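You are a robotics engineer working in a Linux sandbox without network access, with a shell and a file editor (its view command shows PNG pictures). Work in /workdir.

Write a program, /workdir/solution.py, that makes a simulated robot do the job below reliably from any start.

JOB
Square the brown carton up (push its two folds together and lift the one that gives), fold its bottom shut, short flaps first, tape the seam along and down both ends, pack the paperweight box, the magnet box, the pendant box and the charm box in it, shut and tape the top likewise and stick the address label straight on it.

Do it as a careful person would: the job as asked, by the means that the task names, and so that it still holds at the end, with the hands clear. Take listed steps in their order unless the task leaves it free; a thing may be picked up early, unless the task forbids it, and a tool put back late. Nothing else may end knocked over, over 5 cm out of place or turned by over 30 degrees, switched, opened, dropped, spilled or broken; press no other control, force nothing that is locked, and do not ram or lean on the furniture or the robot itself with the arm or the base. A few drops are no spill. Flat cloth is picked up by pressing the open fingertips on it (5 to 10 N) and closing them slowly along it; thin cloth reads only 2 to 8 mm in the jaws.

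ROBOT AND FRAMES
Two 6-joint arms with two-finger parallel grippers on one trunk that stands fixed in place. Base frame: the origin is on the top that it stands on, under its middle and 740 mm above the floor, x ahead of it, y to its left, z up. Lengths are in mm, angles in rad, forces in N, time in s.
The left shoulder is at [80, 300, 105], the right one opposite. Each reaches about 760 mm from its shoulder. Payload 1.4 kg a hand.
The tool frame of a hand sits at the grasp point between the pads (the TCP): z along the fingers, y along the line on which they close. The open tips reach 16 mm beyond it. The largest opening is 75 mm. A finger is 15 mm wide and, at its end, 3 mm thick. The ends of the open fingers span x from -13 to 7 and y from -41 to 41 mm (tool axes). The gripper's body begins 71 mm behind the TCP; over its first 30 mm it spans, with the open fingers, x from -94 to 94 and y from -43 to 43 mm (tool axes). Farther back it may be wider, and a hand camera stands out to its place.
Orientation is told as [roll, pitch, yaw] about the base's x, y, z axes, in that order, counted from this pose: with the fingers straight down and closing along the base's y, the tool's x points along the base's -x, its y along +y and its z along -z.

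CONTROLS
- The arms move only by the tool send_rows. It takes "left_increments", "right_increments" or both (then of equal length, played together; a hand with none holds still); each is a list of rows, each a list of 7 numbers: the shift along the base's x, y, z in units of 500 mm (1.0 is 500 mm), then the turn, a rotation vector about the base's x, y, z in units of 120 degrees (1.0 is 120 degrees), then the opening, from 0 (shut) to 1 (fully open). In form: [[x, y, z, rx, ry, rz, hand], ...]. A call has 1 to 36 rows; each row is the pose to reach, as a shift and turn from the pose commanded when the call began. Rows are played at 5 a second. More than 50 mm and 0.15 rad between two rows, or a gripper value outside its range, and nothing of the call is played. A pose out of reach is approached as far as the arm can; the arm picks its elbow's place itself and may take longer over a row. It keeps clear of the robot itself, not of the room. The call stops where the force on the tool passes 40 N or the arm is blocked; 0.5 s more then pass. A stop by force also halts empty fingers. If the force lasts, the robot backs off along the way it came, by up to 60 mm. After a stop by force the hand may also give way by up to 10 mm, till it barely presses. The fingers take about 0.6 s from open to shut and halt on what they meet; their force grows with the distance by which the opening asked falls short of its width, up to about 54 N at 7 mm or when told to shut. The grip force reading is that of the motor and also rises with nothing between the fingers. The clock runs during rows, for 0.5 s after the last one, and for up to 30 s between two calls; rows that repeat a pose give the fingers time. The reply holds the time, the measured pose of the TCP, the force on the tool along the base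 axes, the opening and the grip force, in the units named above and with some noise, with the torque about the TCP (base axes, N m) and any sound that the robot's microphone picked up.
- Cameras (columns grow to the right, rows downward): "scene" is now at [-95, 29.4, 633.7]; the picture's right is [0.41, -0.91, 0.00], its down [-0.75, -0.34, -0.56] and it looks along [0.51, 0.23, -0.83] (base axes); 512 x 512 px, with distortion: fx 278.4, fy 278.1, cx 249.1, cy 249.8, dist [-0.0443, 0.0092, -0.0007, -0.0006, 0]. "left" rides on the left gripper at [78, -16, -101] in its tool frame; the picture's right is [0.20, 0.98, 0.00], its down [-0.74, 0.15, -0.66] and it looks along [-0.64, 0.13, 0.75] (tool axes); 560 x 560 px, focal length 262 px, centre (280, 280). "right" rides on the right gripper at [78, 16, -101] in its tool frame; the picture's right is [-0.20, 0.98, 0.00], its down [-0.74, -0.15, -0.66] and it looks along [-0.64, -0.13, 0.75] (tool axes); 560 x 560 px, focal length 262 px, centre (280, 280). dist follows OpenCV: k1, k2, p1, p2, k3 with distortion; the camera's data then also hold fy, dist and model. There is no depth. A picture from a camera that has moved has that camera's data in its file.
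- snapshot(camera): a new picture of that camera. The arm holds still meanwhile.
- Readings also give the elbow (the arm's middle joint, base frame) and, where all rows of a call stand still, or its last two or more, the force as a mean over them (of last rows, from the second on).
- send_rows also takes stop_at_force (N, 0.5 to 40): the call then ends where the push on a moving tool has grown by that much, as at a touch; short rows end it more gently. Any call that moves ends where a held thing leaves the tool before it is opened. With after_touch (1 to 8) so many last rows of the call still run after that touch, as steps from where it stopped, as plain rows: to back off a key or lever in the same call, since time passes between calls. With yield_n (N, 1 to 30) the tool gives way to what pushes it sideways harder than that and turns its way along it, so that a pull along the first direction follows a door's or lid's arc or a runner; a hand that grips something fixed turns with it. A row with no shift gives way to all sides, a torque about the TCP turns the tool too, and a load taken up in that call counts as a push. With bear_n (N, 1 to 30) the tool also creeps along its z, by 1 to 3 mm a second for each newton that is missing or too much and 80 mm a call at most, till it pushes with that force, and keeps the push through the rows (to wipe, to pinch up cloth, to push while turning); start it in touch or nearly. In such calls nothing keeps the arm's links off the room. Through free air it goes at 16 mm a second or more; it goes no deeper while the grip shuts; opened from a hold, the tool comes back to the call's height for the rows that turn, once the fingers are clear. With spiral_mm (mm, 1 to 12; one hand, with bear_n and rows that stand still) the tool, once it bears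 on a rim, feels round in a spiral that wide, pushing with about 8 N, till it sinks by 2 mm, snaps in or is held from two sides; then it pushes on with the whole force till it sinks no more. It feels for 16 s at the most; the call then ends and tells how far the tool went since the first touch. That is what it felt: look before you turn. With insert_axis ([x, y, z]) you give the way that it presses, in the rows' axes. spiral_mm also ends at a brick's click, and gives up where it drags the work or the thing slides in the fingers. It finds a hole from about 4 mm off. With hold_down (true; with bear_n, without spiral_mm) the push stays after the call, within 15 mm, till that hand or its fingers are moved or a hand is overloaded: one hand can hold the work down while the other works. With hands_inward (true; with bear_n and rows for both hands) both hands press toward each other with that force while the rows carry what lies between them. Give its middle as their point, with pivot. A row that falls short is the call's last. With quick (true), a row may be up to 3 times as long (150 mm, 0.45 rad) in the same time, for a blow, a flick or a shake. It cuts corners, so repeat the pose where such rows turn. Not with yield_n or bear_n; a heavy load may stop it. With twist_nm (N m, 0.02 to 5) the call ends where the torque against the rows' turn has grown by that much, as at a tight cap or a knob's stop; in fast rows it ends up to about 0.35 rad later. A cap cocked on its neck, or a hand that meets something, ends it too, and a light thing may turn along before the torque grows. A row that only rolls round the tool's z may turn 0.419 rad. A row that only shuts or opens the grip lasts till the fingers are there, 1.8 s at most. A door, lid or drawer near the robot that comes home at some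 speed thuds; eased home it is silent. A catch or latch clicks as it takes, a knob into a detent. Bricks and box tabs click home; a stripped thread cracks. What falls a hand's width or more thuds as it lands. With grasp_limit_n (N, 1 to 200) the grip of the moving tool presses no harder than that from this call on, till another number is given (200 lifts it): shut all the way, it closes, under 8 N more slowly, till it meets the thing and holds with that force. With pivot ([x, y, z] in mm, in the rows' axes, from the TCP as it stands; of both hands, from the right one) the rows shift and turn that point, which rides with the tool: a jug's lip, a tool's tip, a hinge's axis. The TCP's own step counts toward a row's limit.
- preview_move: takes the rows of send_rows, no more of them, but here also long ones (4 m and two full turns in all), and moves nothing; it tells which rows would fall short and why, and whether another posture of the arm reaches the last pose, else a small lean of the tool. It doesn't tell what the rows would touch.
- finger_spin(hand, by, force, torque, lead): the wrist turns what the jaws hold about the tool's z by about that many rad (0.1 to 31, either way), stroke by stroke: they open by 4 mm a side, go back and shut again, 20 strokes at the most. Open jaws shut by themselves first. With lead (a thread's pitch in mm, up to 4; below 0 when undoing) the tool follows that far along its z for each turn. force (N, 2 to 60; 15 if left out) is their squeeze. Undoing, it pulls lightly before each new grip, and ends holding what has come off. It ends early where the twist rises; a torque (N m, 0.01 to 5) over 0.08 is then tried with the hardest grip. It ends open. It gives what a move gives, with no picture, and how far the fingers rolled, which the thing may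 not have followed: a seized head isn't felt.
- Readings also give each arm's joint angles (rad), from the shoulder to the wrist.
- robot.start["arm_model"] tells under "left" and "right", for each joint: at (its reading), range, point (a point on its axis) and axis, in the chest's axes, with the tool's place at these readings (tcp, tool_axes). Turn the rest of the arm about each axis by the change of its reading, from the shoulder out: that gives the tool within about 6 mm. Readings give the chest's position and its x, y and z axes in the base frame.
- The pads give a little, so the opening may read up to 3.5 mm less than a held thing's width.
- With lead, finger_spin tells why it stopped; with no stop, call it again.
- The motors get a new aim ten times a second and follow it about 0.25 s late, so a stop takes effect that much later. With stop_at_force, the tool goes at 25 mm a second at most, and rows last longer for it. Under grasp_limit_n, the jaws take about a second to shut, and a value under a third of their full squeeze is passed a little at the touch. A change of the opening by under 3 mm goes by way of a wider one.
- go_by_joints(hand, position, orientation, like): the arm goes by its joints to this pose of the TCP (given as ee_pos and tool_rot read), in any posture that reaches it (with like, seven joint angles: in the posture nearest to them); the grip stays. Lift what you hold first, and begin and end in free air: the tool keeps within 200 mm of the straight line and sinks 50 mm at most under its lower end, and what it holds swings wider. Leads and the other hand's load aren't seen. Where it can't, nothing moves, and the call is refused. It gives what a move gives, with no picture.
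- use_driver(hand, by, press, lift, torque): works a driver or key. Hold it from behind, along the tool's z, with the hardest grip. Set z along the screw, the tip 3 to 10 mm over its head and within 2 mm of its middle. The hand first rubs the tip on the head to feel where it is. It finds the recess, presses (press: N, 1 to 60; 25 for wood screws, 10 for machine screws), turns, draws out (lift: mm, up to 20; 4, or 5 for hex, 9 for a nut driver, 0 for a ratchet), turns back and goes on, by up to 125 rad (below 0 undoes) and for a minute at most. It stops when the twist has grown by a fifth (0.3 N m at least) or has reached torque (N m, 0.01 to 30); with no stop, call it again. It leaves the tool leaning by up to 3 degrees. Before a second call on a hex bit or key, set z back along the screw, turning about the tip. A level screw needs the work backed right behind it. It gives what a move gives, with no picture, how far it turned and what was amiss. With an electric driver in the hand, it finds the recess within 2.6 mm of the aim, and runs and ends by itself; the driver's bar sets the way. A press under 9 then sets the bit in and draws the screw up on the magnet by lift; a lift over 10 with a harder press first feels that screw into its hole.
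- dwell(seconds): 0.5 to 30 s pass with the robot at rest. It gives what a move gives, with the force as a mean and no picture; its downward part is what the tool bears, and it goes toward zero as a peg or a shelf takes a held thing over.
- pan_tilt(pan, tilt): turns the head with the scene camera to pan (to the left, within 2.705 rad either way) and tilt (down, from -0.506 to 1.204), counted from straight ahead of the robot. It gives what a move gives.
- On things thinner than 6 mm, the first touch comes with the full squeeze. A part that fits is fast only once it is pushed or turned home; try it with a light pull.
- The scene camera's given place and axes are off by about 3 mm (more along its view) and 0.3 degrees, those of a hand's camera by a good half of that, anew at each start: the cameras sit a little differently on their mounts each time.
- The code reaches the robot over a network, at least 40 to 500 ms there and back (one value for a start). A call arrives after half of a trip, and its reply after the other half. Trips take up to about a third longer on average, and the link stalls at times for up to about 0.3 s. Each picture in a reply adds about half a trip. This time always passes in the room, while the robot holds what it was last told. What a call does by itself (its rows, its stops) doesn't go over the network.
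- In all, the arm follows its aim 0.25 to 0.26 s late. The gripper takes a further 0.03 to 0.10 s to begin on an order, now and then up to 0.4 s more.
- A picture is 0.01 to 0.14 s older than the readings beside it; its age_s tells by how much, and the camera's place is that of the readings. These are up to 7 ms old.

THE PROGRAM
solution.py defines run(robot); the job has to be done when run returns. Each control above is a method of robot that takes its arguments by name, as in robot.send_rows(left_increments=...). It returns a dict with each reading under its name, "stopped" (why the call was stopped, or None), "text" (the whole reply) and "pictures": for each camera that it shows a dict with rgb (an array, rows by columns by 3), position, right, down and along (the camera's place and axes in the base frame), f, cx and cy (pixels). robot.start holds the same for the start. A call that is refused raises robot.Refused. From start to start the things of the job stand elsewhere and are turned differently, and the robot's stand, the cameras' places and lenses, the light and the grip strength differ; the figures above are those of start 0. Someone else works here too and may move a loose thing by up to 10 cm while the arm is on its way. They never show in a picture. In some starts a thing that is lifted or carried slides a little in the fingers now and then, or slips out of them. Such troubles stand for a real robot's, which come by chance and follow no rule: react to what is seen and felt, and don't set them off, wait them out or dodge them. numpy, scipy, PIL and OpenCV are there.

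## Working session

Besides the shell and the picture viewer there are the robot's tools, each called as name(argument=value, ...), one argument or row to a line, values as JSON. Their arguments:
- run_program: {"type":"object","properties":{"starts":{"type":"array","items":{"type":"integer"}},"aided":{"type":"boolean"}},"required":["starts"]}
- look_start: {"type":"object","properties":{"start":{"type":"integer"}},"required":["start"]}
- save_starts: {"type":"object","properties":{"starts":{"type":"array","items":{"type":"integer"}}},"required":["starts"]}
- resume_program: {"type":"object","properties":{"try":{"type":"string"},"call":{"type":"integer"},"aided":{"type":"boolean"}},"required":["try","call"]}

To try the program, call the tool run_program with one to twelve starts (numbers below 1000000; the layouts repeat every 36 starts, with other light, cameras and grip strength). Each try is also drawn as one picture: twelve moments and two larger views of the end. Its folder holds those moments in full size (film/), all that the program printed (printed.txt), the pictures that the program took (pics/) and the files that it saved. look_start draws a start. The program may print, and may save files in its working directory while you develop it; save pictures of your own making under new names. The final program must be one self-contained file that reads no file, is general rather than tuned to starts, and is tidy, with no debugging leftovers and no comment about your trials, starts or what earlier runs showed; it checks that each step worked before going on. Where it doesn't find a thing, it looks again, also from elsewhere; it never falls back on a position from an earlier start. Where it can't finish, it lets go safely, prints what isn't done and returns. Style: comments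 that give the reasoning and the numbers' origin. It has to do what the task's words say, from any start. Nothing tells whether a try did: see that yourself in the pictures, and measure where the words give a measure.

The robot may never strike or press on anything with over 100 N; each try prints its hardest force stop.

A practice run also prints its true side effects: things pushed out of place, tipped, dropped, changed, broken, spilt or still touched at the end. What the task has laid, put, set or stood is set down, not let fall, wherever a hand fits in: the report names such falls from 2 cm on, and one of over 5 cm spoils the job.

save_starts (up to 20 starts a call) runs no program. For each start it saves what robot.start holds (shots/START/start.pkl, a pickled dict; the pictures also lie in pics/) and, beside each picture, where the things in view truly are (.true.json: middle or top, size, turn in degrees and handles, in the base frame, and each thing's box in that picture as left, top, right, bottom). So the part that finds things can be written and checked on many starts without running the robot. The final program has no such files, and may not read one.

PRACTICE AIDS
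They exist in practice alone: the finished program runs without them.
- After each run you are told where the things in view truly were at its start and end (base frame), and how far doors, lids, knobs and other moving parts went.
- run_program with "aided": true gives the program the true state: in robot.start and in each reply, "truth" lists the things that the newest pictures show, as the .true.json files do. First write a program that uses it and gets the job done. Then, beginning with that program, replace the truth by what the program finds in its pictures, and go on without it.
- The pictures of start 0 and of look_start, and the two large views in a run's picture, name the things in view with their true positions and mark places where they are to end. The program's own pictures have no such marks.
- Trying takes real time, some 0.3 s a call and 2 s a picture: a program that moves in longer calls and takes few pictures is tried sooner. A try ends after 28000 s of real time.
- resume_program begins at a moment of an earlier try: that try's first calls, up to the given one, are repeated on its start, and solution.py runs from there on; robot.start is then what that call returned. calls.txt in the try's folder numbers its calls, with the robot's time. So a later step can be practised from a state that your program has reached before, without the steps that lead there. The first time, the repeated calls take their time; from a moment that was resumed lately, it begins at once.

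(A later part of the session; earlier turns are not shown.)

```bash
cd /workdir; cat src/c_things.py
```

```text
# ---------------------------------------------------------------- the things

# Sizes are measured on the things. A pose is x, y and a heading, followed by whatever else of the thing can change.
LONG, SHORT, FLAP = 203., 143., 70.         # the carton from hinge to hinge, and a flap
BODY, CARD = 104., 4.                       # its height when shut, and the thickness of the card
OPEN = BODY + 2 * FLAP - 3                  # its height with the flaps of both ends open


def at(pose, x=0., y=0., z=0.):
    """A point given in the axes of a pose."""
    return vec(pose[0], pose[1], z) + x * heading(pose[2]) + y * heading(pose[2] + np.pi / 2)


def flat_shape(pose):
    """The flat carton, heading from the fold that stays down to the one that gives; its bottom flaps lie to the right."""
    return [slab(pose, pose[2], LONG + SHORT, OPEN, 0, 11)]


def tube_shape(pose):
    """The opened carton on its front wall, heading as when flat; then the angle to which the short walls have risen."""
    x, z = (SHORT + CARD) * np.cos(pose[3]), (SHORT + CARD) * np.sin(pose[3])
    return [np.array([at(pose, s * (LONG + CARD) / 2 + t * x, y, t * z)
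                      for s in (-1, 1) for t in (0, 1) for y in (-OPEN / 2, OPEN / 2)])]


def box_shape(pose, top):
    """The upright carton, heading along its seam; then how far the upper flaps are folded: the long ones on the left
    and the right, and the short ones."""
    parts = [slab(pose, pose[2], LONG + CARD, SHORT + CARD, 0, top)]
    for s, long_angle in zip((1, -1), pose[3:5]):
        parts.append(np.array([at(pose, x, s * ((SHORT + CARD) / 2 - r * np.sin(long_angle)), top - 2 + r * np.cos(long_angle))
                               for x in (-LONG / 2, LONG / 2) for r in (0, FLAP)]))
        parts.append(np.array([at(pose, s * ((LONG + CARD) / 2 - r * np.sin(pose[5])), y, top - 5 + r * np.cos(pose[5]))
                               for y in (-SHORT / 2, SHORT / 2) for r in (0, FLAP)]))
    return parts


def good_shape(pose):
    """One of the goods; then the height of what it stands on."""
    return [slab(pose, pose[2], 54, 54, pose[3], pose[3] + 40)]


def board_shape(pose):
    return [slab(pose, pose[2], 200, 200, 0, 8)]


# The tape gun lies on its side and heads toward its roller. Its red parts are the handle and the hub of the roll.
GUN_RED = [slab((-88, -18), 0, 130, 20, 17, 41), vec(37, 8.5, 54) + 37.5 * CIRCLE]
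GUN_ROLL = np.vstack([vec(37, 8.5, z) + 54 * CIRCLE for z in (4, 54)])
GUN_GRIP, GUN_ROLLER, ROLLER_RADIUS = vec(-40, -18, 29), vec(141, -50, 29), 12.5


def gun_shape(pose):
    return [at(pose) + part @ turn(pose[2] * UP).T for part in GUN_RED]


LABEL_LENGTH, LABEL_WIDTH, FEEDER_TOP = 114., 76., 75.


def label_shape(pose, z=FEEDER_TOP):
    """The label, heading toward the end that stands out over the feeder."""
    return [slab(pose, pose[2], LABEL_LENGTH, LABEL_WIDTH, z, z + .3)]


def feeder_shape(pose):
    return [slab(at(pose, -26), pose[2], 118, 120, 0, FEEDER_TOP)]


def table_edges(pictures):
    """The table's front, right and left edge: where, going outward, grey gives way to the floor's beige."""
    points = grid(0, 800, -1000, 1000, 0, 5)
    votes = np.clip(sum(p.sample((p.mask('table') - 2 * p.mask('floor')) * (1 - p.robot()), points) for p in pictures), -2, 1)
    front = 5 * np.cumsum(votes[:, 130:270].sum(1)).argmax()
    across = votes[:front // 5].sum(0)
    return front, -5 * np.cumsum(across[200::-1]).argmax(), 5 * np.cumsum(across[200:]).argmax()


def slot_side(pictures, pose):
    """1 if the flat carton heads as its pose says, -1 if the other way. The slots between the flaps of its upper
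    layer are dark lines that lie 30 mm from the middle, toward the fold that stays down."""
    depth = np.zeros(2)
    for p in pictures:
        light, known = p.log[..., 1], (1 - p.robot())
        for k, side in enumerate((-30, 30)):
            for y in (-85, 85):
                points = np.array([[at(pose, side + dx, y + dy, 10) for dx in range(-16, 17)] for dy in range(-24, 25, 3)])
                if p.sample(known, points).min() > .99:
                    profile = p.sample(light, points).mean(0)
                    depth[k] = max(depth[k], min(profile[:6].mean(), profile[-6:].mean()) - profile.min())
    return 1 if depth[0] >= depth[1] else -1, depth
```

```bash
cd /workdir/dev; cat ex1.py; echo -------; cat ex3.py; echo ------; cat ex4.py; echo ------; cat ex5.py
```

```text
from dv import *
def flat(b):
    t=b.robot.fresh.get('brown carton') or b.robot.fresh['inside']; a=t['yaw']*DEG; u=heading(a); w=heading(a-np.pi/2)
    return vec(*t['top'][:2],0)-45.5*w if 'top' in t else vec(*t['centre'][:2],0),a,u,w
PARK={'left':Aim([230,470,200],down(.8,.6)),'right':Aim([230,-470,200],down(-.8,.6))}
def gun_aim(c,a): return Aim(vec(*c[:2],12)-40*heading(a)-18*heading(a+np.pi/2),down(a+np.pi),60)
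def park_gun(b):
    g=b.robot.T['red tape gun']; A=gun_aim(g['centre'],g['yaw']*DEG); B=gun_aim([230,480],np.pi)
    b.move(left=A.but(90*UP),by_joints=True); b.move(left=A,speed=100); b.grip('left',0)
    b.load['left']=(4.5,vec(45,0,0))
    b.move(left=[A.but(110*UP,gap=0),A.but(110*UP+130*X,gap=0),B.but(110*UP+110*X,gap=0),B.but(110*UP,gap=0)]); b.move(left=B.but(gap=0),speed=80)
    b.load['left']=None; b.grip('left',60); b.move(left=B.but(110*UP))
def drag(b,c1,a1):
    c,a,u,w=flat(b)
    def pose(c,a,z,f):
        u=heading(a); m=c+70*u
        return {h:Aim(m+s*100*u+z*UP,down(a-np.pi/2,.25,bearing(h,m)),70,-f*UP) for h,s in zip(HANDS,(1,-1))}
    b.move(**pose(c,a,80,0),by_joints=True); b.move(**pose(c,a,10,0),speed=100); b.move(**pose(c,a,10,5)); show(b)
    goal=pose(c1,a1,10,5); b.move(**goal,speed=80)
    for _ in range(2): b.move(**{h:b.aim[h].but((goal[h].p-b.point(h))*vec(1,1,0)) for h in HANDS},speed=80)
    show(b); b.move(**{h:goal[h].but(p=b.point(h),push=0*X) for h in HANDS}); b.move(**pose(c1,a1,70,0))
def pop(b,gap=7,lean=45):
    c,a,u,w=flat(b); A,B=c-100*u,c+240*u
    dirs={'left':a+np.pi+15*DEG,'right':a-25*DEG}; inw={'left':-u,'right':u}
    R={h:down(dirs[h]+(np.pi/2 if h=='left' else -np.pi/2),(lean if h=='left' else 42)*DEG,dirs[h]) for h in HANDS}
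    aim={'left':Aim(B+14*u+4*UP,R['left'],gap),'right':Aim(A-14*u+2*UP,R['right'],0)}
    b.move(**{h:aim[h].but(50*UP) for h in HANDS},by_joints=True)
    b.move(**{h:aim[h].but(push=-2*UP) for h in HANDS},speed=80); show(b)
    for h in HANDS: aim[h].p[2]=b.point(h)[2]
    for h in HANDS: aim[h].p=b.point(h)
    r=aim['right']; b.move(left=aim['left'].but(push=-2*UP),right=r.but(7*UP)); show(b,'right')
    b.move(right=r.but(10*u+4*UP),speed=40); show(b,'right')
    dz=r.p[2]+2-b.point('right')[2]
    b.move(right=r.but(50*u+(4+dz)*UP),speed=50); show(b)
    b.move(right=r.but(p=vec(*b.point('right')[:2],r.p[2]),push=2*u-3*UP)); show(b); angles(b)
    P={h:b.point(h) for h in HANDS}; d0=norm(P['left']-P['right']); print('d0',d0)
    def at(t,f,lift=0):
        t=t*DEG; pb=P['left']+140*((np.cos(t)-1)*u+np.sin(t)*UP)+lift*UP; d=unit(pb-P['right'])
        return dict(left=aim['left'].but(p=pb,push=-f*d),right=aim['right'].but(p=P['right'],push=f*d-1*UP))
    def theta(): return np.arccos(np.clip(((340-d0+norm(b.point('left')-b.point('right')))**2-200**2-140**2)/56000,-1,1))/DEG
    b.move(**at(0,10)); 
    for f in (12,16,20,24):
        b.move(**at(0,f,25),speed=100); print(f,'theta',theta()); show(b); angles(b)
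        if theta()>25: break
    for t,f in ((30,14),(50,10),(70,8),(90,6)):
        b.move(**at(t,f,4),speed=100); print(t,'theta',theta()); show(b); angles(b)
    b.P=P
def overbend(b,top=137):
    u=heading(92*DEG); L=b.aim['left']; hinge=vec(286,-163,2)+100*u; hinge[0]=b.point('left')[0]
    def at(t,gap,f,lean,inn=0):
        d=np.cos(t*DEG)*u+np.sin(t*DEG)*UP; dirn=angle_of(-u)+15*DEG
        R=down(dirn+np.pi/2,lean*DEG,dirn)
        return Aim(hinge+142*d+inn*R[:,2],R,gap,f)
    b.move(left=at(100,30,-5*UP-2*u,40,10),speed=60); show(b); angles(b)
    r=b.aim['right']; b.move(right=[r.but(-30*u+8*UP,push=0*X),r.but(-130*u+60*UP,push=0*X)],speed=150); show(b); angles(b)
    for t in (112,124,top):
        b.move(left=at(t,30,-4*UP-1.5*u,40-(t-100)*.4,7),speed=60); show(b,'left'); angles(b)
    b.move(left=[at(115,30,0*X,30,0),at(95,30,0*X,30,-20)],speed=60); show(b,'left'); angles(b)
    b.move(left=b.aim['left'].but(80*u+20*UP)); angles(b)
    b.call('dwell',seconds=10); angles(b)
-------
from ex2 import *
def upright(b,say=True):
    C,R=true_box(b,say=say); e=R[:,0]*np.sign(R[0,0]); a=angle_of(e); return vec(C[0],C[1],C[2]+50),a
def long_aim(h,C,a,phi,f=0,off=0,rho=50,along=0):
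    e,n=heading(a),heading(a+np.pi/2); s=1 if h=='left' else -1; p=phi*DEG
    out=s*np.cos(p)*n+np.sin(p)*UP; P=C+s*71.5*n+rho*(-s*np.sin(p)*n+np.cos(p)*UP)+(3+off)*out+along*e
    inw=np.interp(phi,(0,90),(55,45))*DEG; fw=np.interp(phi,(0,90),(35,25) if h=='right' else (0,0))*DEG
    z=unit(-UP-s*n*np.tan(inw)+e*np.tan(fw)); return leaned(h,Aim(P,frame(z,-e),0,-f*out))
def longs2(b):
    C,a=upright(b); e,n=heading(a),heading(a+np.pi/2)
    H=Aim(C+54*e+11*n-20*UP,down(a+184*DEG,36.5*DEG,a-15*DEG),0,-3*UP)
    L=lambda *x,**k:long_aim('right',C,a,*x,**k)
    b.move(left=b.aim['left'].but(40*UP+40*Y),right=b.aim['right'].but(-20*Y))
    b.move(left=H.but(125*UP,push=0*X),right=L(0,0,25),by_joints=True); b.move(left=H,speed=80); rep(b); show(b)
    b.move(right=[L(0),L(20,1.5),L(38,2)],speed=70); rep(b)
    b.move(left=[H.but(40*UP+10*n,push=0*X),H.but(130*UP+10*n,push=0*X)],right=[L(45,2),L(60,2.5)],speed=100); rep(b)
    b.move(right=[L(75,3),L(92,4)],speed=70); rep(b)
    M=lambda *x,**k:long_aim('left',C,a,*x,**k)
    b.move(left=M(0,0,35).but(50*UP),by_joints=True); b.move(left=M(0,0,25)); rep(b)
    b.move(left=[M(0),M(20,1.5),M(45,2),M(70,3),M(92,4)],speed=70); rep(b); show(b)
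    b.move(left=[M(80),M(50,0,10),M(40,0,50)],right=[L(80),L(50,0,10),L(40,0,50)]); rep(b)
def holder(C,a,f=10,along=70): return Aim(C+along*heading(a)+2*UP,down(a+25*DEG,20*DEG),60,-f*UP)
def take_gun(b):
    g=b.robot.T['red tape gun']; A=gun_aim(g['centre'],g['yaw']*DEG)
    b.move(left=A.but(140*UP),by_joints=True,speed=200); snap(b); g=b.robot.T['red tape gun']; A=gun_aim(g['centre'],g['yaw']*DEG)
    b.move(left=A.but(60*UP)); b.move(left=A,speed=100); b.grip('left',0); show(b,'left')
    b.load['left']=(4.5,vec(45,0,0)); b.move(left=A.but(130*UP,gap=0))
ROLLER=vec(181,32,-2)
def gun_at(P,a,beta,f=0*X):
    s=heading(a); return Aim(P,frame(heading(a-np.pi/2),-(np.cos(beta*DEG)*s+np.sin(beta*DEG)*UP)),0,f,ROLLER)
def true_roller(b):
    g=b.robot.fresh.get('red tape gun'); print('   gun',g and {k:v for k,v in g.items() if k not in('name','box','size')}, [k for k in b.robot.fresh if 'tape' in k])
OFF13={'left':vec(-.5,.8,0,-2.5,-.1,-1.7)*DEG,'right':vec(-.9,.4,.8,-1.8,0,-1.4)*DEG}
def cal13(b):
    for h in HANDS: b.set_offset(h,OFF13[h])
    b.blocks.update(feeder=Block((254,299),121*DEG,120,180,78),goods=Block((186,-572),-132*DEG,200,200,50),gun=Block((229,491),0,310,125,60))
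def longs2(b):
    C,a=upright(b); e,n=heading(a),heading(a+np.pi/2); b.blocks['carton']=Block(C,a,207,147,C[2]+70)
    H=Aim(C+54*e+11*n-20*UP,down(a+184*DEG,36.5*DEG,a-15*DEG),0,-3*UP)
    L=lambda *x,**k:long_aim('right',C,a,*x,**k)
    b.travel(left=H.but(115*UP,push=0*X),right=L(0,0,25)); b.move(left=H,speed=80); rep(b); show(b); snap(b,'right')
    C,a=upright(b,False)
    b.move(right=[L(0),L(20,1.5)],speed=70); rep(b); show(b)
    b.move(right=[L(38,2)],speed=70); rep(b); show(b); snap(b,'right'); ck(b,'half')
    C,a=upright(b,False)
    b.move(left=[H.but(40*UP+10*n,push=0*X),H.but(130*UP+10*n,push=0*X)],right=[L(45,2),L(60,2.5)],speed=100); rep(b)
    b.move(right=[L(75,3),L(92,4)],speed=70); rep(b); C,a=upright(b,False)
    M=lambda *x,**k:long_aim('left',C,a,*x,**k)
    b.travel(left=M(0,0,25)); rep(b)
    b.move(left=[M(0),M(20,1.5),M(45,2),M(70,3),M(92,4)],speed=70); rep(b); show(b)
    b.move(left=[M(80),M(50,0,10),M(40,0,50)],right=[L(80),L(50,0,10),L(40,0,50)]); rep(b)
def overfold(b,tops=(135,150,165,178)):
    C,R=true_box(b); n=R[:,0]*np.sign(R[1,0]); a=angle_of(n)-np.pi/2
    def at(phi,f=0,off=0):
        W={}; p=phi*DEG; rho=np.interp(phi,(0,90,150),(55,50,45))
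        for h,s in zip(HANDS,(1,-1)):
            out=s*np.cos(p)*n+np.sin(p)*UP; P=C+s*101.5*n+47*UP+rho*(-s*np.sin(p)*n+np.cos(p)*UP)+(4+off)*out-(np.interp(phi,(0,90),(10,22)))*heading(a)
            inw=np.interp(phi,(0,90,135,170),(50,18,0,-10))*DEG; fw=np.interp(phi,(0,60,90,135),(35,20,8,0) if h=='right' else (0,0,0,0))*DEG
            z=unit(-UP-s*n*np.tan(inw)+heading(a)*np.tan(fw)); W[h]=Aim(P,frame(z,-heading(a)),0,-f*out)
        return W
    def go(*ws,**k): b.move(**{h:[w[h] for w in ws] for h in HANDS},**k)
    b.move(**at(0,0,22),by_joints=True); go(at(0,0),at(20,2),at(45,2.5),at(70,2.5),at(90,2.5),at(115,2.5),speed=70); rep(b)
    for t in tops:
        go(at(t,3),speed=70); rep(b); show(b); go(at(t-25),at(100),at(70),speed=70); true_box(b); go(at(100),at(t-15,2),speed=70)
    go(at(120),at(100),at(70),at(30,0,30)); rep(b)
def longs(b,top=95,f=3.5):
    C,a=upright(b); b.blocks['carton']=Block(C,a,207,147,C[2]+70)
    def at(*x,**k): return {h:long_aim(h,C,a,*x,**k) for h in HANDS}
    def go(*ws,**k): b.move(**{h:[w[h] for w in ws] for h in HANDS},**k)
    b.move(left=b.aim['left'].but(40*UP)); b.travel(**at(0,0,30)); rep(b)
    go(at(0,0),at(15,f*.6),speed=70); rep(b); go(at(40,f*.8),speed=70); rep(b)
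    go(at(70,f),at(top,f),speed=70); rep(b); show(b); ck(b,'pressed')
    go(at(85),at(60),speed=60); rep(b); go(at(30,0,30)); rep(b)
------
from ex3 import *
GUN_BALLS=np.array([(77,-26.5,0,56),(181,32,-2,27),(165,5,0,28),(140,-10,0,35),(-30,0,0,16),(-65,0,0,16),(-100,0,0,16)],float)
def press_more(b):
    C,a=upright(b)
    def at(*x,**k): return {h:long_aim(h,C,a,*x,**k) for h in HANDS}
    def go(*ws,**k): b.move(**{h:[w[h] for w in ws] for h in HANDS},**k)
    for f in (6,9): go(at(95,f,rho=52),speed=70); rep(b); show(b)
    go(at(85),at(60),speed=60); go(at(30,0,30)); rep(b)
def hold(b,f=12):
    C,a=upright(b); b.blocks['carton']=Block(C,a,207,147,C[2]+50); H=holder(C,a,f)
    b.move(left=b.aim['left'].but(40*UP+50*Y)); b.travel(right=H.but(75*UP,push=0*X)); b.move(right=H,speed=60); rep(b); show(b,'right'); snap(b,'right')
def take_gun(b):
    g=b.robot.T['red tape gun']; A=gun_aim(g['centre'],g['yaw']*DEG)
    b.travel(left=A.but(130*UP)); snap(b,'left'); g=b.robot.T['red tape gun']; A=gun_aim(g['centre'],g['yaw']*DEG); b.gun_home=A
    b.move(left=A.but(60*UP)); b.move(left=A,speed=100); b.grip('left',0); show(b,'left')
    b.load['left']=(4.5,vec(45,0,0)); b.move(left=A.but(130*UP,gap=0)); b.held['left']=GUN_BALLS; b.blocks.pop('gun')
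def recal(b):
    b.set_offset('left',vec(.2,1.1,-.6,-2.7,0,-1.4)*DEG,vec(-17,1.5,.3)); b.set_offset('right',vec(-.2,.7,0,-1.5,0,-1)*DEG,vec(-5.5,2,0))
def gun_at(P,a,beta,f=0*X,at=vec(169,33,-2)):
    s=heading(a); return Aim(P,frame(heading(a-np.pi/2),-(np.cos(beta*DEG)*s+np.sin(beta*DEG)*UP)),0,f,at)
def gun_rep(b,tag=''):
    C,R=true_box(b); snap(b,'left'); g=b.robot.T['red tape gun']; c=vec(*g['centre']); d=vec(*g['handles'][0])-c; beta=np.arctan2(d[2],d[0])+10.1*DEG
    P=c-141*vec(np.cos(beta),0,np.sin(beta))+50*vec(np.sin(beta),0,-np.cos(beta)); a=b.aim['left']
    print('   ',tag,'roller-C',(P-C).round(),'beta',round(beta/DEG),'tilt',g['tilt'],'model',(b.point('left',a.at)-C).round(),'off',(b.point('left',a.at)-a.p).round(),'F',b.force('left'),'Fr',b.force('right'),[k for k in b.robot.fresh if 'tape' in k and 'gun' not in k] or '')
def gun_at(P,a,beta,f=0*X,at=vec(181,32,-2)):
    s=heading(a); return Aim(P,frame(heading(a-np.pi/2),-(np.cos(beta*DEG)*s+np.sin(beta*DEG)*UP)),0,f,at)
def gun_rep(b,tag=''):
    C,R=true_box(b); e=R[:,0]*np.sign(R[0,0]); n=np.cross(UP,e); snap(b,'left'); g=b.robot.T['red tape gun']; c=vec(*g['centre']); d=vec(*g['handles'][0])-c; beta=np.arctan2(d[2],d@e)+10.1*DEG
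    P=c-141*(np.cos(beta)*e+np.sin(beta)*UP)+50*(np.sin(beta)*e-np.cos(beta)*UP)-141*(d@n)/94*n; a=b.aim['left']; M=np.column_stack([e,n,UP])
    print('   ',tag,'roller-C',((P-C)@M).round(),'beta',round(beta/DEG),'tilt',g['tilt'],'model',((b.point('left',a.at)-C)@M).round(),'off',((b.point('left',a.at)-a.p)@M).round(),'F',b.force('left'),'Fr',b.force('right'),[k for k in b.robot.fresh if 'tape' in k and 'gun' not in k] or '')
def yaw_by_flap(b,to,end):
    C,R=true_box(b); n=R[:,0]*np.sign(R[1,0]); a=angle_of(n)-np.pi/2; C=C*vec(1,1,0)
    def at(C,a,g): return Aim(C+71.5*heading(a)+212*UP,down(a-np.pi/2,50*DEG),g)
    b.move(right=b.aim['right'].but(-70*Y+20*UP),left=b.aim['left'].but(60*UP+30*Y))
    b.move(left=at(C,a,60).back(70),by_joints=True); b.move(left=at(C,a,60),speed=100); b.grip('left',0); show(b,'left')
    b.move(left=[at(C+t*(vec(*to,0)-C),a+t*(np.pi/2+end-a),0) for t in(.25,.5,.75,1)]); rep(b); show(b,'left')
    b.grip('left',50); b.move(left=b.aim['left'].back(70)); rep(b)
def longs(b):
    C,a=upright(b); b.blocks['carton']=Block(C,a,207,147,C[2]+70)
    def at(*x,**k): return {h:long_aim(h,C,a,*x,**k) for h in HANDS}
    def go(*ws,**k): b.move(**{h:[w[h] for w in ws] for h in HANDS},**k)
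    b.move(left=b.aim['left'].but(40*UP)); b.travel(**at(0,0,30))
    go(at(0,0),at(15,2),at(40,3),at(70,4.5),at(92,7,rho=52),speed=70); rep(b)
    go(at(85),at(60),at(30,0,30),speed=80); rep(b)
def tape1(b):
    C,a=upright(b); e,n=heading(a),heading(a+np.pi/2); C=C+2.5*UP; b.blocks['carton']=Block(C,a,207,147,C[2])
    G=lambda x,z,beta,f=0*X:gun_at(C+x*e+z*UP,a,beta,f)
    b.travel(left=G(-150,40,95)); b.move(left=G(-130,-55,100)); gun_rep(b)
    b.move(left=G(-116,-55,100,3*e),speed=50); gun_rep(b)
    b.move(left=G(-116,-5,100,3*e),speed=50); gun_rep(b)
    b.move(left=[G(-103.5-12.5*np.cos(t),12.5*np.sin(t),100,3*np.cos(t)*e-5*np.sin(t)*UP) for t in (.5,1,1.57)]+[G(-60,12.5,95,-7*UP)],speed=50); gun_rep(b)
    H=holder(C,a); b.move(right=[H.but(30*UP,push=0*X),H.but(70*UP-120*n,push=0*X)])
    b.move(left=G(50,12.5,50,-7*UP),speed=60); gun_rep(b)
    H=Aim(C-50*e-25*n,down(a+75*DEG,30*DEG),30,-12*UP)
    b.move(right=[H.but(50*UP-100*n,push=0*X),H.but(30*UP,push=0*X)],by_joints=True); b.move(right=H,speed=60); show(b,'right')
    b.move(left=G(95,12.5,30,-6*UP),speed=50); gun_rep(b)
    b.move(left=[G(103.5+12.5*np.sin(t),12.5*np.cos(t),30-15*t/1.57,-4*(np.sin(t)*e+np.cos(t)*UP)) for t in (0,.5,1,1.57)],speed=40); gun_rep(b); ck(b,'corner')
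    b.move(left=G(116,-55,12,-4*e),speed=40); gun_rep(b); ck(b,'down')
    return G,e
GUN_BALLS=np.array([(77+26*np.cos(t),-26+26*np.sin(t),0,33) for t in np.arange(8)*np.pi/4]+[(181,32,-12,16),(181,32,12,16),(168,5,-12,16),(168,5,12,16),(145,10,0,30),(-30,0,0,16),(-65,0,0,16),(-100,0,0,16)],float)
def holder(C,a,f=14,along=30,back=0): return Aim(C+along*heading(a)+2*UP,down(a+45*DEG,20*DEG),75,-f*UP-back*heading(a))
def heard(b): return 'rip' in b.reply['text']
def heard(b): return [l for l in b.reply['text'].split('\n') if l.startswith('heard')]
def tape2(b,rep=gun_rep):
    C,a=upright(b); e,n=heading(a),heading(a+np.pi/2); C=C+2.5*UP; M=np.column_stack([e,n,UP])
    G=lambda x,z,beta,f=0*X:gun_at(C+x*e+z*UP,a,beta,f)
    def now(): return ((b.point('left',b.aim['left'].at)-C)@M)[::2]
    b.move(left=G(-135,-50,100)); b.move(left=G(-116,-50,100,6*e),right=holder(C,a,back=2.5),speed=50,rest=3); xw=now()[0]
    b.move(left=G(xw,-12,100,5*e+3*UP),speed=50); print(heard(b),now()); xw=now()[0]; z=-12
    while now()[0]<xw+5 and z<40:
        z+=6; b.move(left=G(xw,z,100,4.5*e+3*UP)); print('  up',z,now())
    x,z=now(); zt=z+12.5-np.sqrt(max(12.5**2-max(12.5-(x-xw),0)**2,0)); rep(b)
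    b.move(left=[G(xw+15,zt,100,3*e-4*UP),G(xw+55,zt,95,3*e-7*UP)],right=holder(C,a),speed=50); zt=now()[1]; rep(b)
    H=holder(C,a); b.move(right=[H.but(30*UP,push=0*X),H.but(70*UP-130*n,push=0*X)])
    b.move(left=G(50,zt,50,2*e-7*UP),speed=60); rep(b)
    H=Aim(C-50*e-25*n,down(a+75*DEG,30*DEG),30,-12*UP)
    b.move(right=[H.but(50*UP-100*n,push=0*X),H.but(30*UP,push=0*X)],by_joints=True); b.move(right=H,speed=60); show(b,'right')
    x=90; b.move(left=G(x,now()[1],25,2*e-6*UP),speed=50); rep(b); zt=now()[1]
    while now()[1]>zt-5 and x<140:
        x+=6; b.move(left=G(x,zt,25,2*e-5*UP)); print('  out',x,now())
    x,z=now(); xf=x+12.5-np.sqrt(max(12.5**2-max(12.5-(zt-z),0)**2,0)); rep(b); ck(b,'corner')
    b.move(left=[G(xf,zt-15,20,-4*e-3*UP),G(xf,zt-68,12,-5*e-2*UP)],speed=45); rep(b); b.far=(C,a,now()[0],zt-68); ck(b,'down')
------
from ex4 import *
def clamp(T,a,phi,half,f,sl=None,gap=40,lift=0):
    e,n=heading(a),heading(a+np.pi/2); W={}; sl=(np.interp(phi,(35,90,150,215),(35,25,-5,-30)) if sl is None else sl)*DEG
    for h,s in zip(HANDS,(1,-1)):
        R=turn(phi*DEG*n)@frame(-s*n*np.cos(sl)+e*np.sin(sl),e)
        W[h]=Aim(T+s*(half+7.5*abs(np.sin(sl)))*n,R,gap,-s*f*n+lift*UP)
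    return W
def go(b,*ws,**k): b.move(**{h:[w[h] for w in ws] for h in HANDS},**k)
def flip(b,f=7,to=(315,-15,3)):
    C,R=true_box(b); a=angle_of(R[:,0]*np.sign(R[0,0])); b.blocks['carton']=Block(C,a,207,147,175); T=C-18*UP
    b.travel(**clamp(T,a,35,100,0)); go(b,clamp(T,a,35,74,2),speed=60); half=(b.point('left')-b.point('right'))@heading(a+np.pi/2)/2-4.3; print('half',half)
    go(b,clamp(T,a,35,half,f)); rep(b); show(b); M=vec(335,0,175)
    go(b,clamp(T+25*UP,a,35,half,f,lift=.6),clamp(M,0,35,half,f,lift=.6),speed=100); rep(b); show(b)
    for p in (80,125,170,215): go(b,clamp(M,0,p-22,half,f,lift=.6),clamp(M,0,p,half,f,lift=.6)); rep(b)
    show(b); a=to[2]*DEG; T=vec(*to[:2],70)
    go(b,clamp(T+25*UP,a,215,half,f,lift=.6),speed=100); rep(b); go(b,clamp(T-3*UP,a,215,half,f),speed=50); rep(b); show(b)
    go(b,clamp(T,a,215,half,0),clamp(T+15*UP,a,215,half+30,0),speed=80); true_box(b)
```

```bash
cd /workdir/dev; cat ex6.py; echo -------; cat ex7.py; echo ------; cat ../runs/077*/solution.py; echo ------; cat ../runs/079*/solution.py; echo -----; cat $(ls -d ../runs/080* | head -1)/solution.py
```

```text
from ex5 import *
def box(b,say=True):
    C,R=true_box(b,say=say); a=angle_of(R[:,0]); a=wrap(a-.8,np.pi)+.8; return vec(C[0],C[1],C[2]+50),a
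def swing(b,to,a1,lean=0):
    """right hand pinches the long flap on the right/far side and turns the carton"""
    C,a=box(b); b.blocks['carton']=Block(C,a,207,147,C[2]+72)
    def at(t,g):
        aa=a+t*(a1-a); return Aim(C+t*(vec(*to,C[2])-C)+71.5*heading(aa-np.pi/2)+40*UP,down(aa,lean*DEG),g)
    b.travel(right=at(0,60).back(65)); b.move(right=at(0,60),speed=100); b.grip('right',0); show(b,'right')
    b.move(right=[at(t,0) for t in(.25,.5,.75,1)]); box(b); show(b,'right')
    b.grip('right',40); b.move(right=b.aim['right'].back(65)); box(b)
NAMES=('paperweight box','magnet box','pendant box','charm box')
def pick(b,name,deep=13,off=8):
    def aim():
        g=b.robot.T[name]; c=vec(*g['centre']); be=bearing('right',c); yaw=be+wrap(g['yaw']*DEG-be,np.pi/2)
        return Aim(c+(20-deep)*UP-off*heading(yaw),down(yaw),75)
    b.travel(right=aim().but(90*UP)); snap(b,'right'); A=aim(); b.move(right=A.but(25*UP)); b.move(right=A,speed=60,rest=1); show(b,'right')
    b.move(right=A.but(A.p-b.point('right')),rest=1); show(b,'right'); b.grip('right',0); show(b,'right')
    b.move(right=b.aim['right'].but(90*UP)); b.held['right']=np.array([(-off+x,y,24,22) for x in(-13,13) for y in(-13,13)],float); show(b,'right')
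def where(b,name,C,a):
    snap(b,'right'); g=b.robot.fresh.get(name)
    if g: print('    ',name,'in box',((vec(*g['centre'])-C*vec(1,1,0))@turn(a*UP)).round(),'yaw',round(wrap(g['yaw']*DEG-a,np.pi/2)/DEG),'tilt',g['tilt'],'tip',((b.point('right')-C*vec(1,1,0))@turn(a*UP)).round(),'F',b.force('right'))
def put(b,name,s,x0,x1,z=45):
    C,a=box(b); e,n=heading(a),heading(a+np.pi/2); b.blocks['carton']=Block(C,a,207,147,C[2]+72)
    def at(x,y,z,g=0): return Aim(C*vec(1,1,0)+x*e+s*y*n+z*UP,down(a-s*np.pi/2),g)
    b.travel(right=at(x0*.5,30,225)); b.move(right=[at(x0*.5,34,160),at(x0,40,110)],speed=100); where(b,name,C,a)
    b.move(right=[at(x0,46,85),at(x0,46,z)],speed=60,rest=1); where(b,name,C,a)
    if x1!=x0: b.move(right=at(x1,46,z),speed=50,rest=1); where(b,name,C,a)
    b.grip('right',62); where(b,name,C,a); b.held['right']=np.zeros((0,4))
    b.move(right=[at(x1,44,90,62),at(x1*.5,38,150,50),at(0,30,205,50)],speed=100); where(b,name,C,a)
def fold_aim(h,C,out,half,zh,phi,f,off,rho,inw,fw,along):
    t=np.cross(UP,out); t=t*np.sign(t@heading(bearing(h,C)-(25*DEG if h=='right' else -25*DEG))); p=phi*DEG
    face=np.cos(p)*out+np.sin(p)*UP; P=C+half*out+zh*UP+rho*(-np.sin(p)*out+np.cos(p)*UP)+(4+off)*face+along*t
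    return Aim(P,frame(-UP-out*np.tan(inw*DEG)+t*np.tan(fw*DEG),-t),0,-f*face)
def shorts2(b):
    C,a=box(b); e=heading(a); b.blocks['carton']=Block(C,a,207,147,C[2]+72)
    def at(phi,f=0,off=0,far=140):
        W={}
        for h,s in zip(HANDS,(1,-1)):
            p=min(phi,far) if h=='left' else phi
            W[h]=fold_aim(h,C,s*e,101.5,-3,p,f,off,np.interp(p,(0,90,150),(55,50,45)),np.interp(p,(0,90,135,170),(30,18,0,-10)),0,-np.interp(p,(0,70),(15,36)))
        return W
    b.travel(**at(0,0,22)); go(b,at(0,0),at(20,2),at(45,2.5),at(70,2.5),at(90,2.5),at(115,2.5),speed=70); rep(b)
    go(b,at(140,3),speed=70); rep(b); show(b); go(b,at(155,3),at(172,3),speed=70); rep(b); show(b)
    go(b,at(140),at(100),at(70),at(30,0,30)); box(b)
def longs3(b):
    C,a=box(b); e,n=heading(a),heading(a+np.pi/2); b.blocks['carton']=Block(C,a,207,147,C[2]+72)
    def at(h,phi,f=0,off=0): return fold_aim(h,C,n if h=='left' else -n,71.5,0,phi,f,off,52,np.interp(phi,(0,90),(50,42)),10 if h=='right' else 0,0)
    H=Aim(C+55*e+18*n-4*UP,down(a),0,-2*UP)
    b.travel(left=H.but(85*UP,push=0*X),right=at('right',0,0,25)); b.move(left=H,speed=70); rep(b); show(b)
    b.move(right=[at('right',0),at('right',20,1.5),at('right',45,2)],speed=70); rep(b)
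    b.move(left=[H.but(40*UP+5*n,push=0*X),H.but(100*UP+5*n,push=0*X)]); rep(b)
    b.travel(left=at('left',0,0,25)); rep(b)
    b.move(left=[at('left',0),at('left',20,1.5),at('left',45,2)],speed=70); rep(b)
    go(b,*[{h:at(h,p,f) for h in HANDS} for p,f in((70,4.5),(92,7))],speed=70); rep(b); show(b)
    go(b,*[{h:at(h,p,0,o) for h in HANDS} for p,o in((85,0),(60,0),(30,30))],speed=80); box(b)
def longs3(b):
    C,a=box(b); e,n=heading(a),heading(a+np.pi/2); b.blocks['carton']=Block(C,a,207,147,C[2]+72)
    def at(h,phi,f=0,off=0): return fold_aim(h,C,n if h=='left' else -n,71.5,0,phi,f,off,52,np.interp(phi,(0,90),(50,42)),10 if h=='right' else 0,0)
    H=Aim(C+62*e+48*n-7*UP,down(a),50,-2*UP)
    b.travel(left=H.but(100*UP+22*n,push=0*X),right=at('right',0,0,25)); b.move(left=[H.but(50*UP+16*n,push=0*X),H.but(10*n),H],speed=70); rep(b); show(b)
    b.move(right=[at('right',0),at('right',20,1.5),at('right',45,2)],left=[H,H.but(push=-2*UP-1.5*n)],speed=70); rep(b)
    b.move(right=[at('right',70,4),at('right',92,7)],left=H,speed=70); rep(b); show(b)
    b.move(left=[H.but(30*UP+15*n,push=0*X),H.but(100*UP+22*n,push=0*X)]); rep(b)
    b.travel(left=at('left',0,0,25)); rep(b)
    b.move(left=[at('left',0),at('left',20,1.5),at('left',45,2),at('left',70,4),at('left',92,7)],speed=70); rep(b); show(b)
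    go(b,*[{h:at(h,p,0,o) for h in HANDS} for p,o in((85,0),(60,0),(30,30))],speed=80); box(b)
-------
from ex6 import *
def gun_in_hand(b):
    """truth: roller in the tool frame"""
    snap(b,'left'); g=b.robot.T['red tape gun']; p,R=chain('left',b.joints('left'))[:2]
    c=(vec(*g['centre'])-p)@R; h=(vec(*g['handles'][0])-p)@R; print('   gun in tool',c.round(),h.round(),g['tilt'],len(g['handles']))
    d=unit(c-h); x=turn(-10.1*DEG*-1*UP)@d
    x=turn(10.1*DEG*UP)@d; y=unit(np.cross(x,UP)); P=c+141*x-50*y; print('   roller',P.round(),'nose',(x*100).round()); return P
def tape(b,at):
    C,a=box(b); e,n=heading(a),heading(a+np.pi/2); C=C+2.5*UP; M=np.column_stack([e,n,UP]); b.blocks['carton']=Block(C,a,207,147,C[2]+50)
    G=lambda x,z,beta,f=0*X:gun_at(C+x*e+z*UP,a,beta,f,at)
    def now(): return ((b.point('left',at)-C)@M).round()
    def say(t): print('  ',t,now(),heard(b),b.force('left'))
    H=holder(C,a); b.travel(right=H.but(75*UP,push=0*X)); b.move(right=H,speed=60); box(b); show(b,'right'); b.blocks['carton']=Block(C,a,207,147,C[2])
    b.travel(left=G(-150,40,95)); b.move(left=G(-135,-55,100)); say('before'); gun_in_hand(b)
    b.move(left=G(-116,-55,100,6*e),right=holder(C,a,back=2.5),speed=50,rest=2); say('wall'); xw=now()[0]
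    b.move(left=G(xw,-8,100,6*e),speed=40); say('up'); box(b)
    b.move(left=G(xw,-8,100),right=H); b.move(left=[G(xw-2,24,100),G(xw+18,24,100),G(xw+19,13,100,-7*UP)],speed=50); say('top'); zt=now()[2]
    b.move(left=G(xw+55,zt,95,-7*UP),speed=40); say('on'); box(b)
    b.move(right=[H.but(30*UP,push=0*X),H.but(70*UP-130*n,push=0*X)])
    b.move(left=[G(-30,zt,70,-7*UP),G(48,zt,55,-8*UP)],speed=60); say('along'); box(b)
    H=Aim(C-55*e-25*n,down(a+75*DEG,30*DEG),30,-12*UP)
    b.move(right=[H.but(50*UP-100*n,push=0*X),H.but(30*UP,push=0*X)],by_joints=True); b.move(right=H,speed=60); show(b,'right')
    b.move(left=G(95,zt,50,-8*UP),speed=50); say('end'); box(b)
    b.move(left=[G(95,zt+10,50),G(130,zt+8,45),G(130,-12,35),G(130,-32,33)],speed=60); say('round'); z=now()[2]
    b.move(left=G(114,z,30,-7*e),right=H.but(push=-15*UP+3*e),speed=50,rest=2); say('press'); x=now()[0]
    b.move(left=G(x,-88,28,-7*e),speed=40); say('down'); z=now()[2]
    for be in (42,48,54,60):
        b.move(left=G(x,z,be,-7*e),speed=40); say(be)
        if 'snap' in str(heard(b)): break
    H=H.but(push=-12*UP)
    b.move(left=G(x,z,45),right=H); b.move(left=[G(x+25,z,45),G(x+25,50,60)]); say('off')
    b.move(right=[H.but(30*UP,push=0*X),H.but(70*UP-130*n,push=0*X)]); box(b); gun_in_hand(b)
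def gun_back(b):
    A=b.gun_home; b.travel(left=A.but(130*UP,gap=0)); b.move(left=A.but(gap=0),speed=80); b.load['left']=None; b.held['left']=np.zeros((0,4)); b.grip('left',60); b.move(left=A.but(110*UP))
    snap(b,'left'); g=b.robot.T['red tape gun']; b.blocks['gun']=Block(g['centre'],g['yaw']*DEG,310,125,60)
def settle(b,h,aim,times=1,axes=np.eye(3)):
    for _ in range(times): b.move(**{h:b.aim[h].but(axes@(aim.p-b.point(h,aim.at)))},speed=80)
def holder(C,a,f=16,along=40,gap=40,back=0,lean=10): return Aim(C+along*heading(a),down(a+35*DEG,lean*DEG),gap,-f*UP-back*heading(a))
def tape(b,at):
    C,a=box(b); C=C+2.5*UP; b.blocks['carton']=Block(C,a,207,147,C[2]+50); H=holder(C,a)
    A=H.but(62*UP,push=0*X,gap=75); b.travel(right=A); settle(b,'right',A)
    b.move(right=[H.but(40*UP,push=-3*UP,gap=75),H.but(20*UP,push=-8*UP,gap=48),H],speed=60); show(b,'right')
    H=H.but(p=b.point('right')); C,a=box(b); C=C+2.5*UP; e,n=heading(a),heading(a+np.pi/2); M=np.column_stack([e,n,UP]); H=b.aim['right']
    b.blocks['carton']=Block(C,a,207,147,C[2])
    G=lambda x,z,beta,f=0*X:gun_at(C+x*e+z*UP,a,beta,f,at)
    def now(): return ((b.point('left',at)-C)@M).round()
    def say(t): print('  ',t,now(),heard(b),b.force('left'))
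    b.travel(left=G(-150,40,95)); b.move(left=G(-140,-55,100)); say('before'); at=gun_in_hand(b)
    b.move(left=G(-116,-55,100,6*e),right=H.but(push=H.push-2.5*e),speed=50,rest=2); say('wall'); xw=now()[0]; gun_in_hand(b)
    b.move(left=G(xw,-8,100,6*e),speed=40); say('up')
    for z in range(4,45,8):
        b.move(left=G(xw,z,100,4.5*e+2*UP)); say(z)
        if now()[0]>xw+22: break
    else: raise Trouble('not on top')
    x,_,z=now(); b.move(left=G(x+5,min(z,15),100,e-7*UP),right=H,speed=50); say('top'); zt=now()[2]
    if zt<0: raise Trouble('off')
    b.move(left=G(xw+60,zt,92,e-8*UP),speed=40); say('on'); box(b); gun_in_hand(b)
    b.move(right=[H.but(30*UP,push=0*X),H.but(70*UP-130*n,push=0*X)])
    b.move(left=[G(-30,zt,70,e-8*UP),G(48,zt,55,e-8*UP)],speed=60); say('along'); box(b); gun_in_hand(b)
    H=Aim(C-55*e-25*n,down(a+75*DEG,30*DEG),30,-12*UP)
    b.move(right=[H.but(50*UP-100*n,push=0*X),H.but(30*UP,push=0*X)],by_joints=True); b.move(right=H,speed=60); show(b,'right')
    b.move(left=G(95,zt,50,-8*UP),speed=50); say('end'); box(b)
    b.move(left=[G(95,zt+10,50),G(130,zt+8,45),G(130,-12,35),G(130,-32,33)],speed=60); say('round'); z=now()[2]
    if z>-15: raise Trouble('not round')
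    b.move(left=G(114,z,30,-7*e),right=H.but(push=-15*UP+3*e),speed=50,rest=2); say('press'); x=now()[0]; gun_in_hand(b)
    b.move(left=G(x,-85,28,-7*e),speed=40); say('down'); z=now()[2]
    for be in (42,48,54,60):
        b.move(left=G(x,z,be,-7*e),speed=40); say(be)
        if 'snap' in str(heard(b)): break
    H=H.but(push=-12*UP)
    b.move(left=G(x,z,45),right=H); b.move(left=[G(x+25,z,45),G(x+25,50,60)]); say('off')
    b.move(right=[H.but(30*UP,push=0*X),H.but(70*UP-130*n,push=0*X)]); box(b); gun_in_hand(b)
def eye(h,target,yaw,dist,lean=0,gap=75):
    """aim whose hand camera looks at target from dist"""
    s=1 if h=='left' else -1; R=down(yaw,lean); return Aim(vec(*target)-dist*R@unit(vec(-.64+.1,s*.13,.75+.1)),R,gap,at=vec(78,-16*s,-101))
def side_grip(P,f,s,pitch,gap,push=0*X):
    """hand points along f turned by s*90deg, pitched down; straight side toward -f"""
    z=np.cos(pitch*DEG)*heading(f+s*np.pi/2)-np.sin(pitch*DEG)*UP
    return Aim(P,frame(z,-heading(f)),gap,push)
def lab(b,tag='',cam='scene'):
    snap(b,cam); t=b.robot.fresh.get('address label'); print('   LAB',tag,t and (t['centre'],t['yaw'],t['tilt'],t['foot_top_z']),'tip',b.point('left').round(),'F',b.force('left'),'gap',b.gap('left'),heard(b))
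def labb(b,C,a,tag='',cam='scene'):
    snap(b,cam); t=b.robot.fresh.get('address label'); M=turn(a*UP)
    print('   LAB',tag,t and (((vec(*t['centre'])-C)@M).round(),round(wrap(t['yaw']*DEG-a-np.pi/2,np.pi)/DEG),t['tilt'],(vec(*t['foot_top_z'])-C[2]).round()),'tip',((b.point('left')-C)@M).round(),'F',b.force('left'),'gap',b.gap('left'),heard(b))
------
import sys; sys.path.insert(0,'/workdir/dev')
from ex7 import *
@guard
def run(robot):
    b=begin(robot,Arms,(74,'taped')); T=b.robot.T
    L=vec(*T['address label']['centre']); f=31*DEG; F=heading(f); S=heading(f+np.pi/2)
    b.blocks['carton']=Block((303,-46),16*DEG,207,147,105)
    b.travel(right=Aim([330,-330,200],down(0,.5),0))
    A=side_grip(L+47*F+18*S+2*UP,f,-1,22,30)
    b.travel(left=A.but(45*F+50*UP)); b.move(left=A.but(45*F)); settle(b,'left',A.but(45*F)); d=b.aim['left'].p-A.p-45*F; lab(b,'before','left')
    b.move(left=A.but(d),speed=50); settle(b,'left',A); lab(b,'at','left'); ck(b,'at')
    b.grip('left',0); lab(b,'shut'); snap(b,'left'); A=b.aim['left']
    for z in (10,25,50,90):
        b.move(left=A.but(z*UP),speed=40); lab(b,z)
    snap(b,'left'); ck(b,'lifted')
------
import sys; sys.path.insert(0,'/workdir/dev')
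from ex7 import *
@guard
def run(robot):
    b=begin(robot,Arms,(77,'lifted')); T=b.robot.T
    C,a=box(b); C=C+2.5*UP; e,n=heading(a),heading(a+np.pi/2)
    G=lambda x,z,pitch=3,gap=0,y=14: side_grip(C+x*e+y*n+z*UP,a,-1,pitch,gap)
    P=lambda x,z,f=0,y=0: Aim(C+x*e+y*n+z*UP,down(a+np.pi/2,25*DEG),20,-f*UP,vec(7,0,16))
    b.move(left=b.aim['left'].but(50*UP)); b.held['left']=np.array([(30,0,36,40),(60,0,36,50)],float)
    b.travel(left=G(45,100)); labb(b,C,a); snap(b,'left')
    for x,z in ((45,50),(45,30),(45,21)):
        b.move(left=G(x,z),speed=40); labb(b,C,a,z)
    b.held['left']=np.zeros((0,4)); b.blocks.pop('carton'); ck(b,'laid')
    b.travel(right=P(-35,50)); b.move(right=P(-35,0,6),speed=50,rest=3); labb(b,C,a,'pressed'); snap(b,'left'); show(b,'right')
    b.move(right=P(-10,0,6),speed=40); labb(b,C,a,'wiped'); ck(b,'pinned')
    b.move(left=G(45,26,gap=14),rest=3); labb(b,C,a,'open'); snap(b,'left')
    b.move(left=G(45,26,gap=14,y=45),speed=30); labb(b,C,a,'out'); snap(b,'left')
    b.move(left=G(45,40,gap=14,y=100),speed=60); labb(b,C,a,'away'); snap(b,'left')
    b.move(right=P(48,0,6),speed=40); labb(b,C,a,'wiped'); b.move(right=[P(48,30),P(48,60,0,-100)]); labb(b,C,a,'end'); box(b)
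-----
import sys; sys.path.insert(0,'/workdir/dev')
from hx import *
@guard
def run(robot):
    record(); b=begin(robot,Arms); e=Eyes(b); home={h:b.joints(h) for h in HANDS}
    P=e.look_round(); t=time.process_time()
    def spot(colours,z):
        pts=np.vstack([p.onto(np.argwhere(ndimage.binary_erosion(sum(p.mask(c) for c in colours)>.9))[:,::-1]+.5,z) for p in P])
        return np.median(pts[(pts[:,0]>60)&(pts[:,0]<480)&(abs(pts[:,1])<850)],0)
    targets=[spot(('paperweight box','pendant box','charm box'),40),spot(('red',),45)]; print(targets)
    b.blocks['all']=Block((300,0),0,440,1700,80)
    PARK={h:Aim([330,s*420,230],down(s*.4,.6)) for h,s in zip(HANDS,(1,-1))}
    b.move(**{h:b.aim[h].but(50*UP) for h in HANDS}); b.travel(right=PARK['right'])
    for h in HANDS:
        T=e.tour(h,targets); P+=T; b.travel(**{h:PARK[h]}); print(h,len(T),time.process_time()-t,b.reply['time'])
    P+=e.look_round()
    pickle.dump((home,e.mount),open('home.pkl','wb'))
    print('miss',e.adjust(P,home),time.process_time()-t,b.reply['time'])
    for h in HANDS: print(h,b.offset[h]/DEG,b.shift[h],e.error[h][:3],e.error[h][3:]/DEG)
    print(e.error['scene'][:3],e.error['scene'][3:]/DEG)
```

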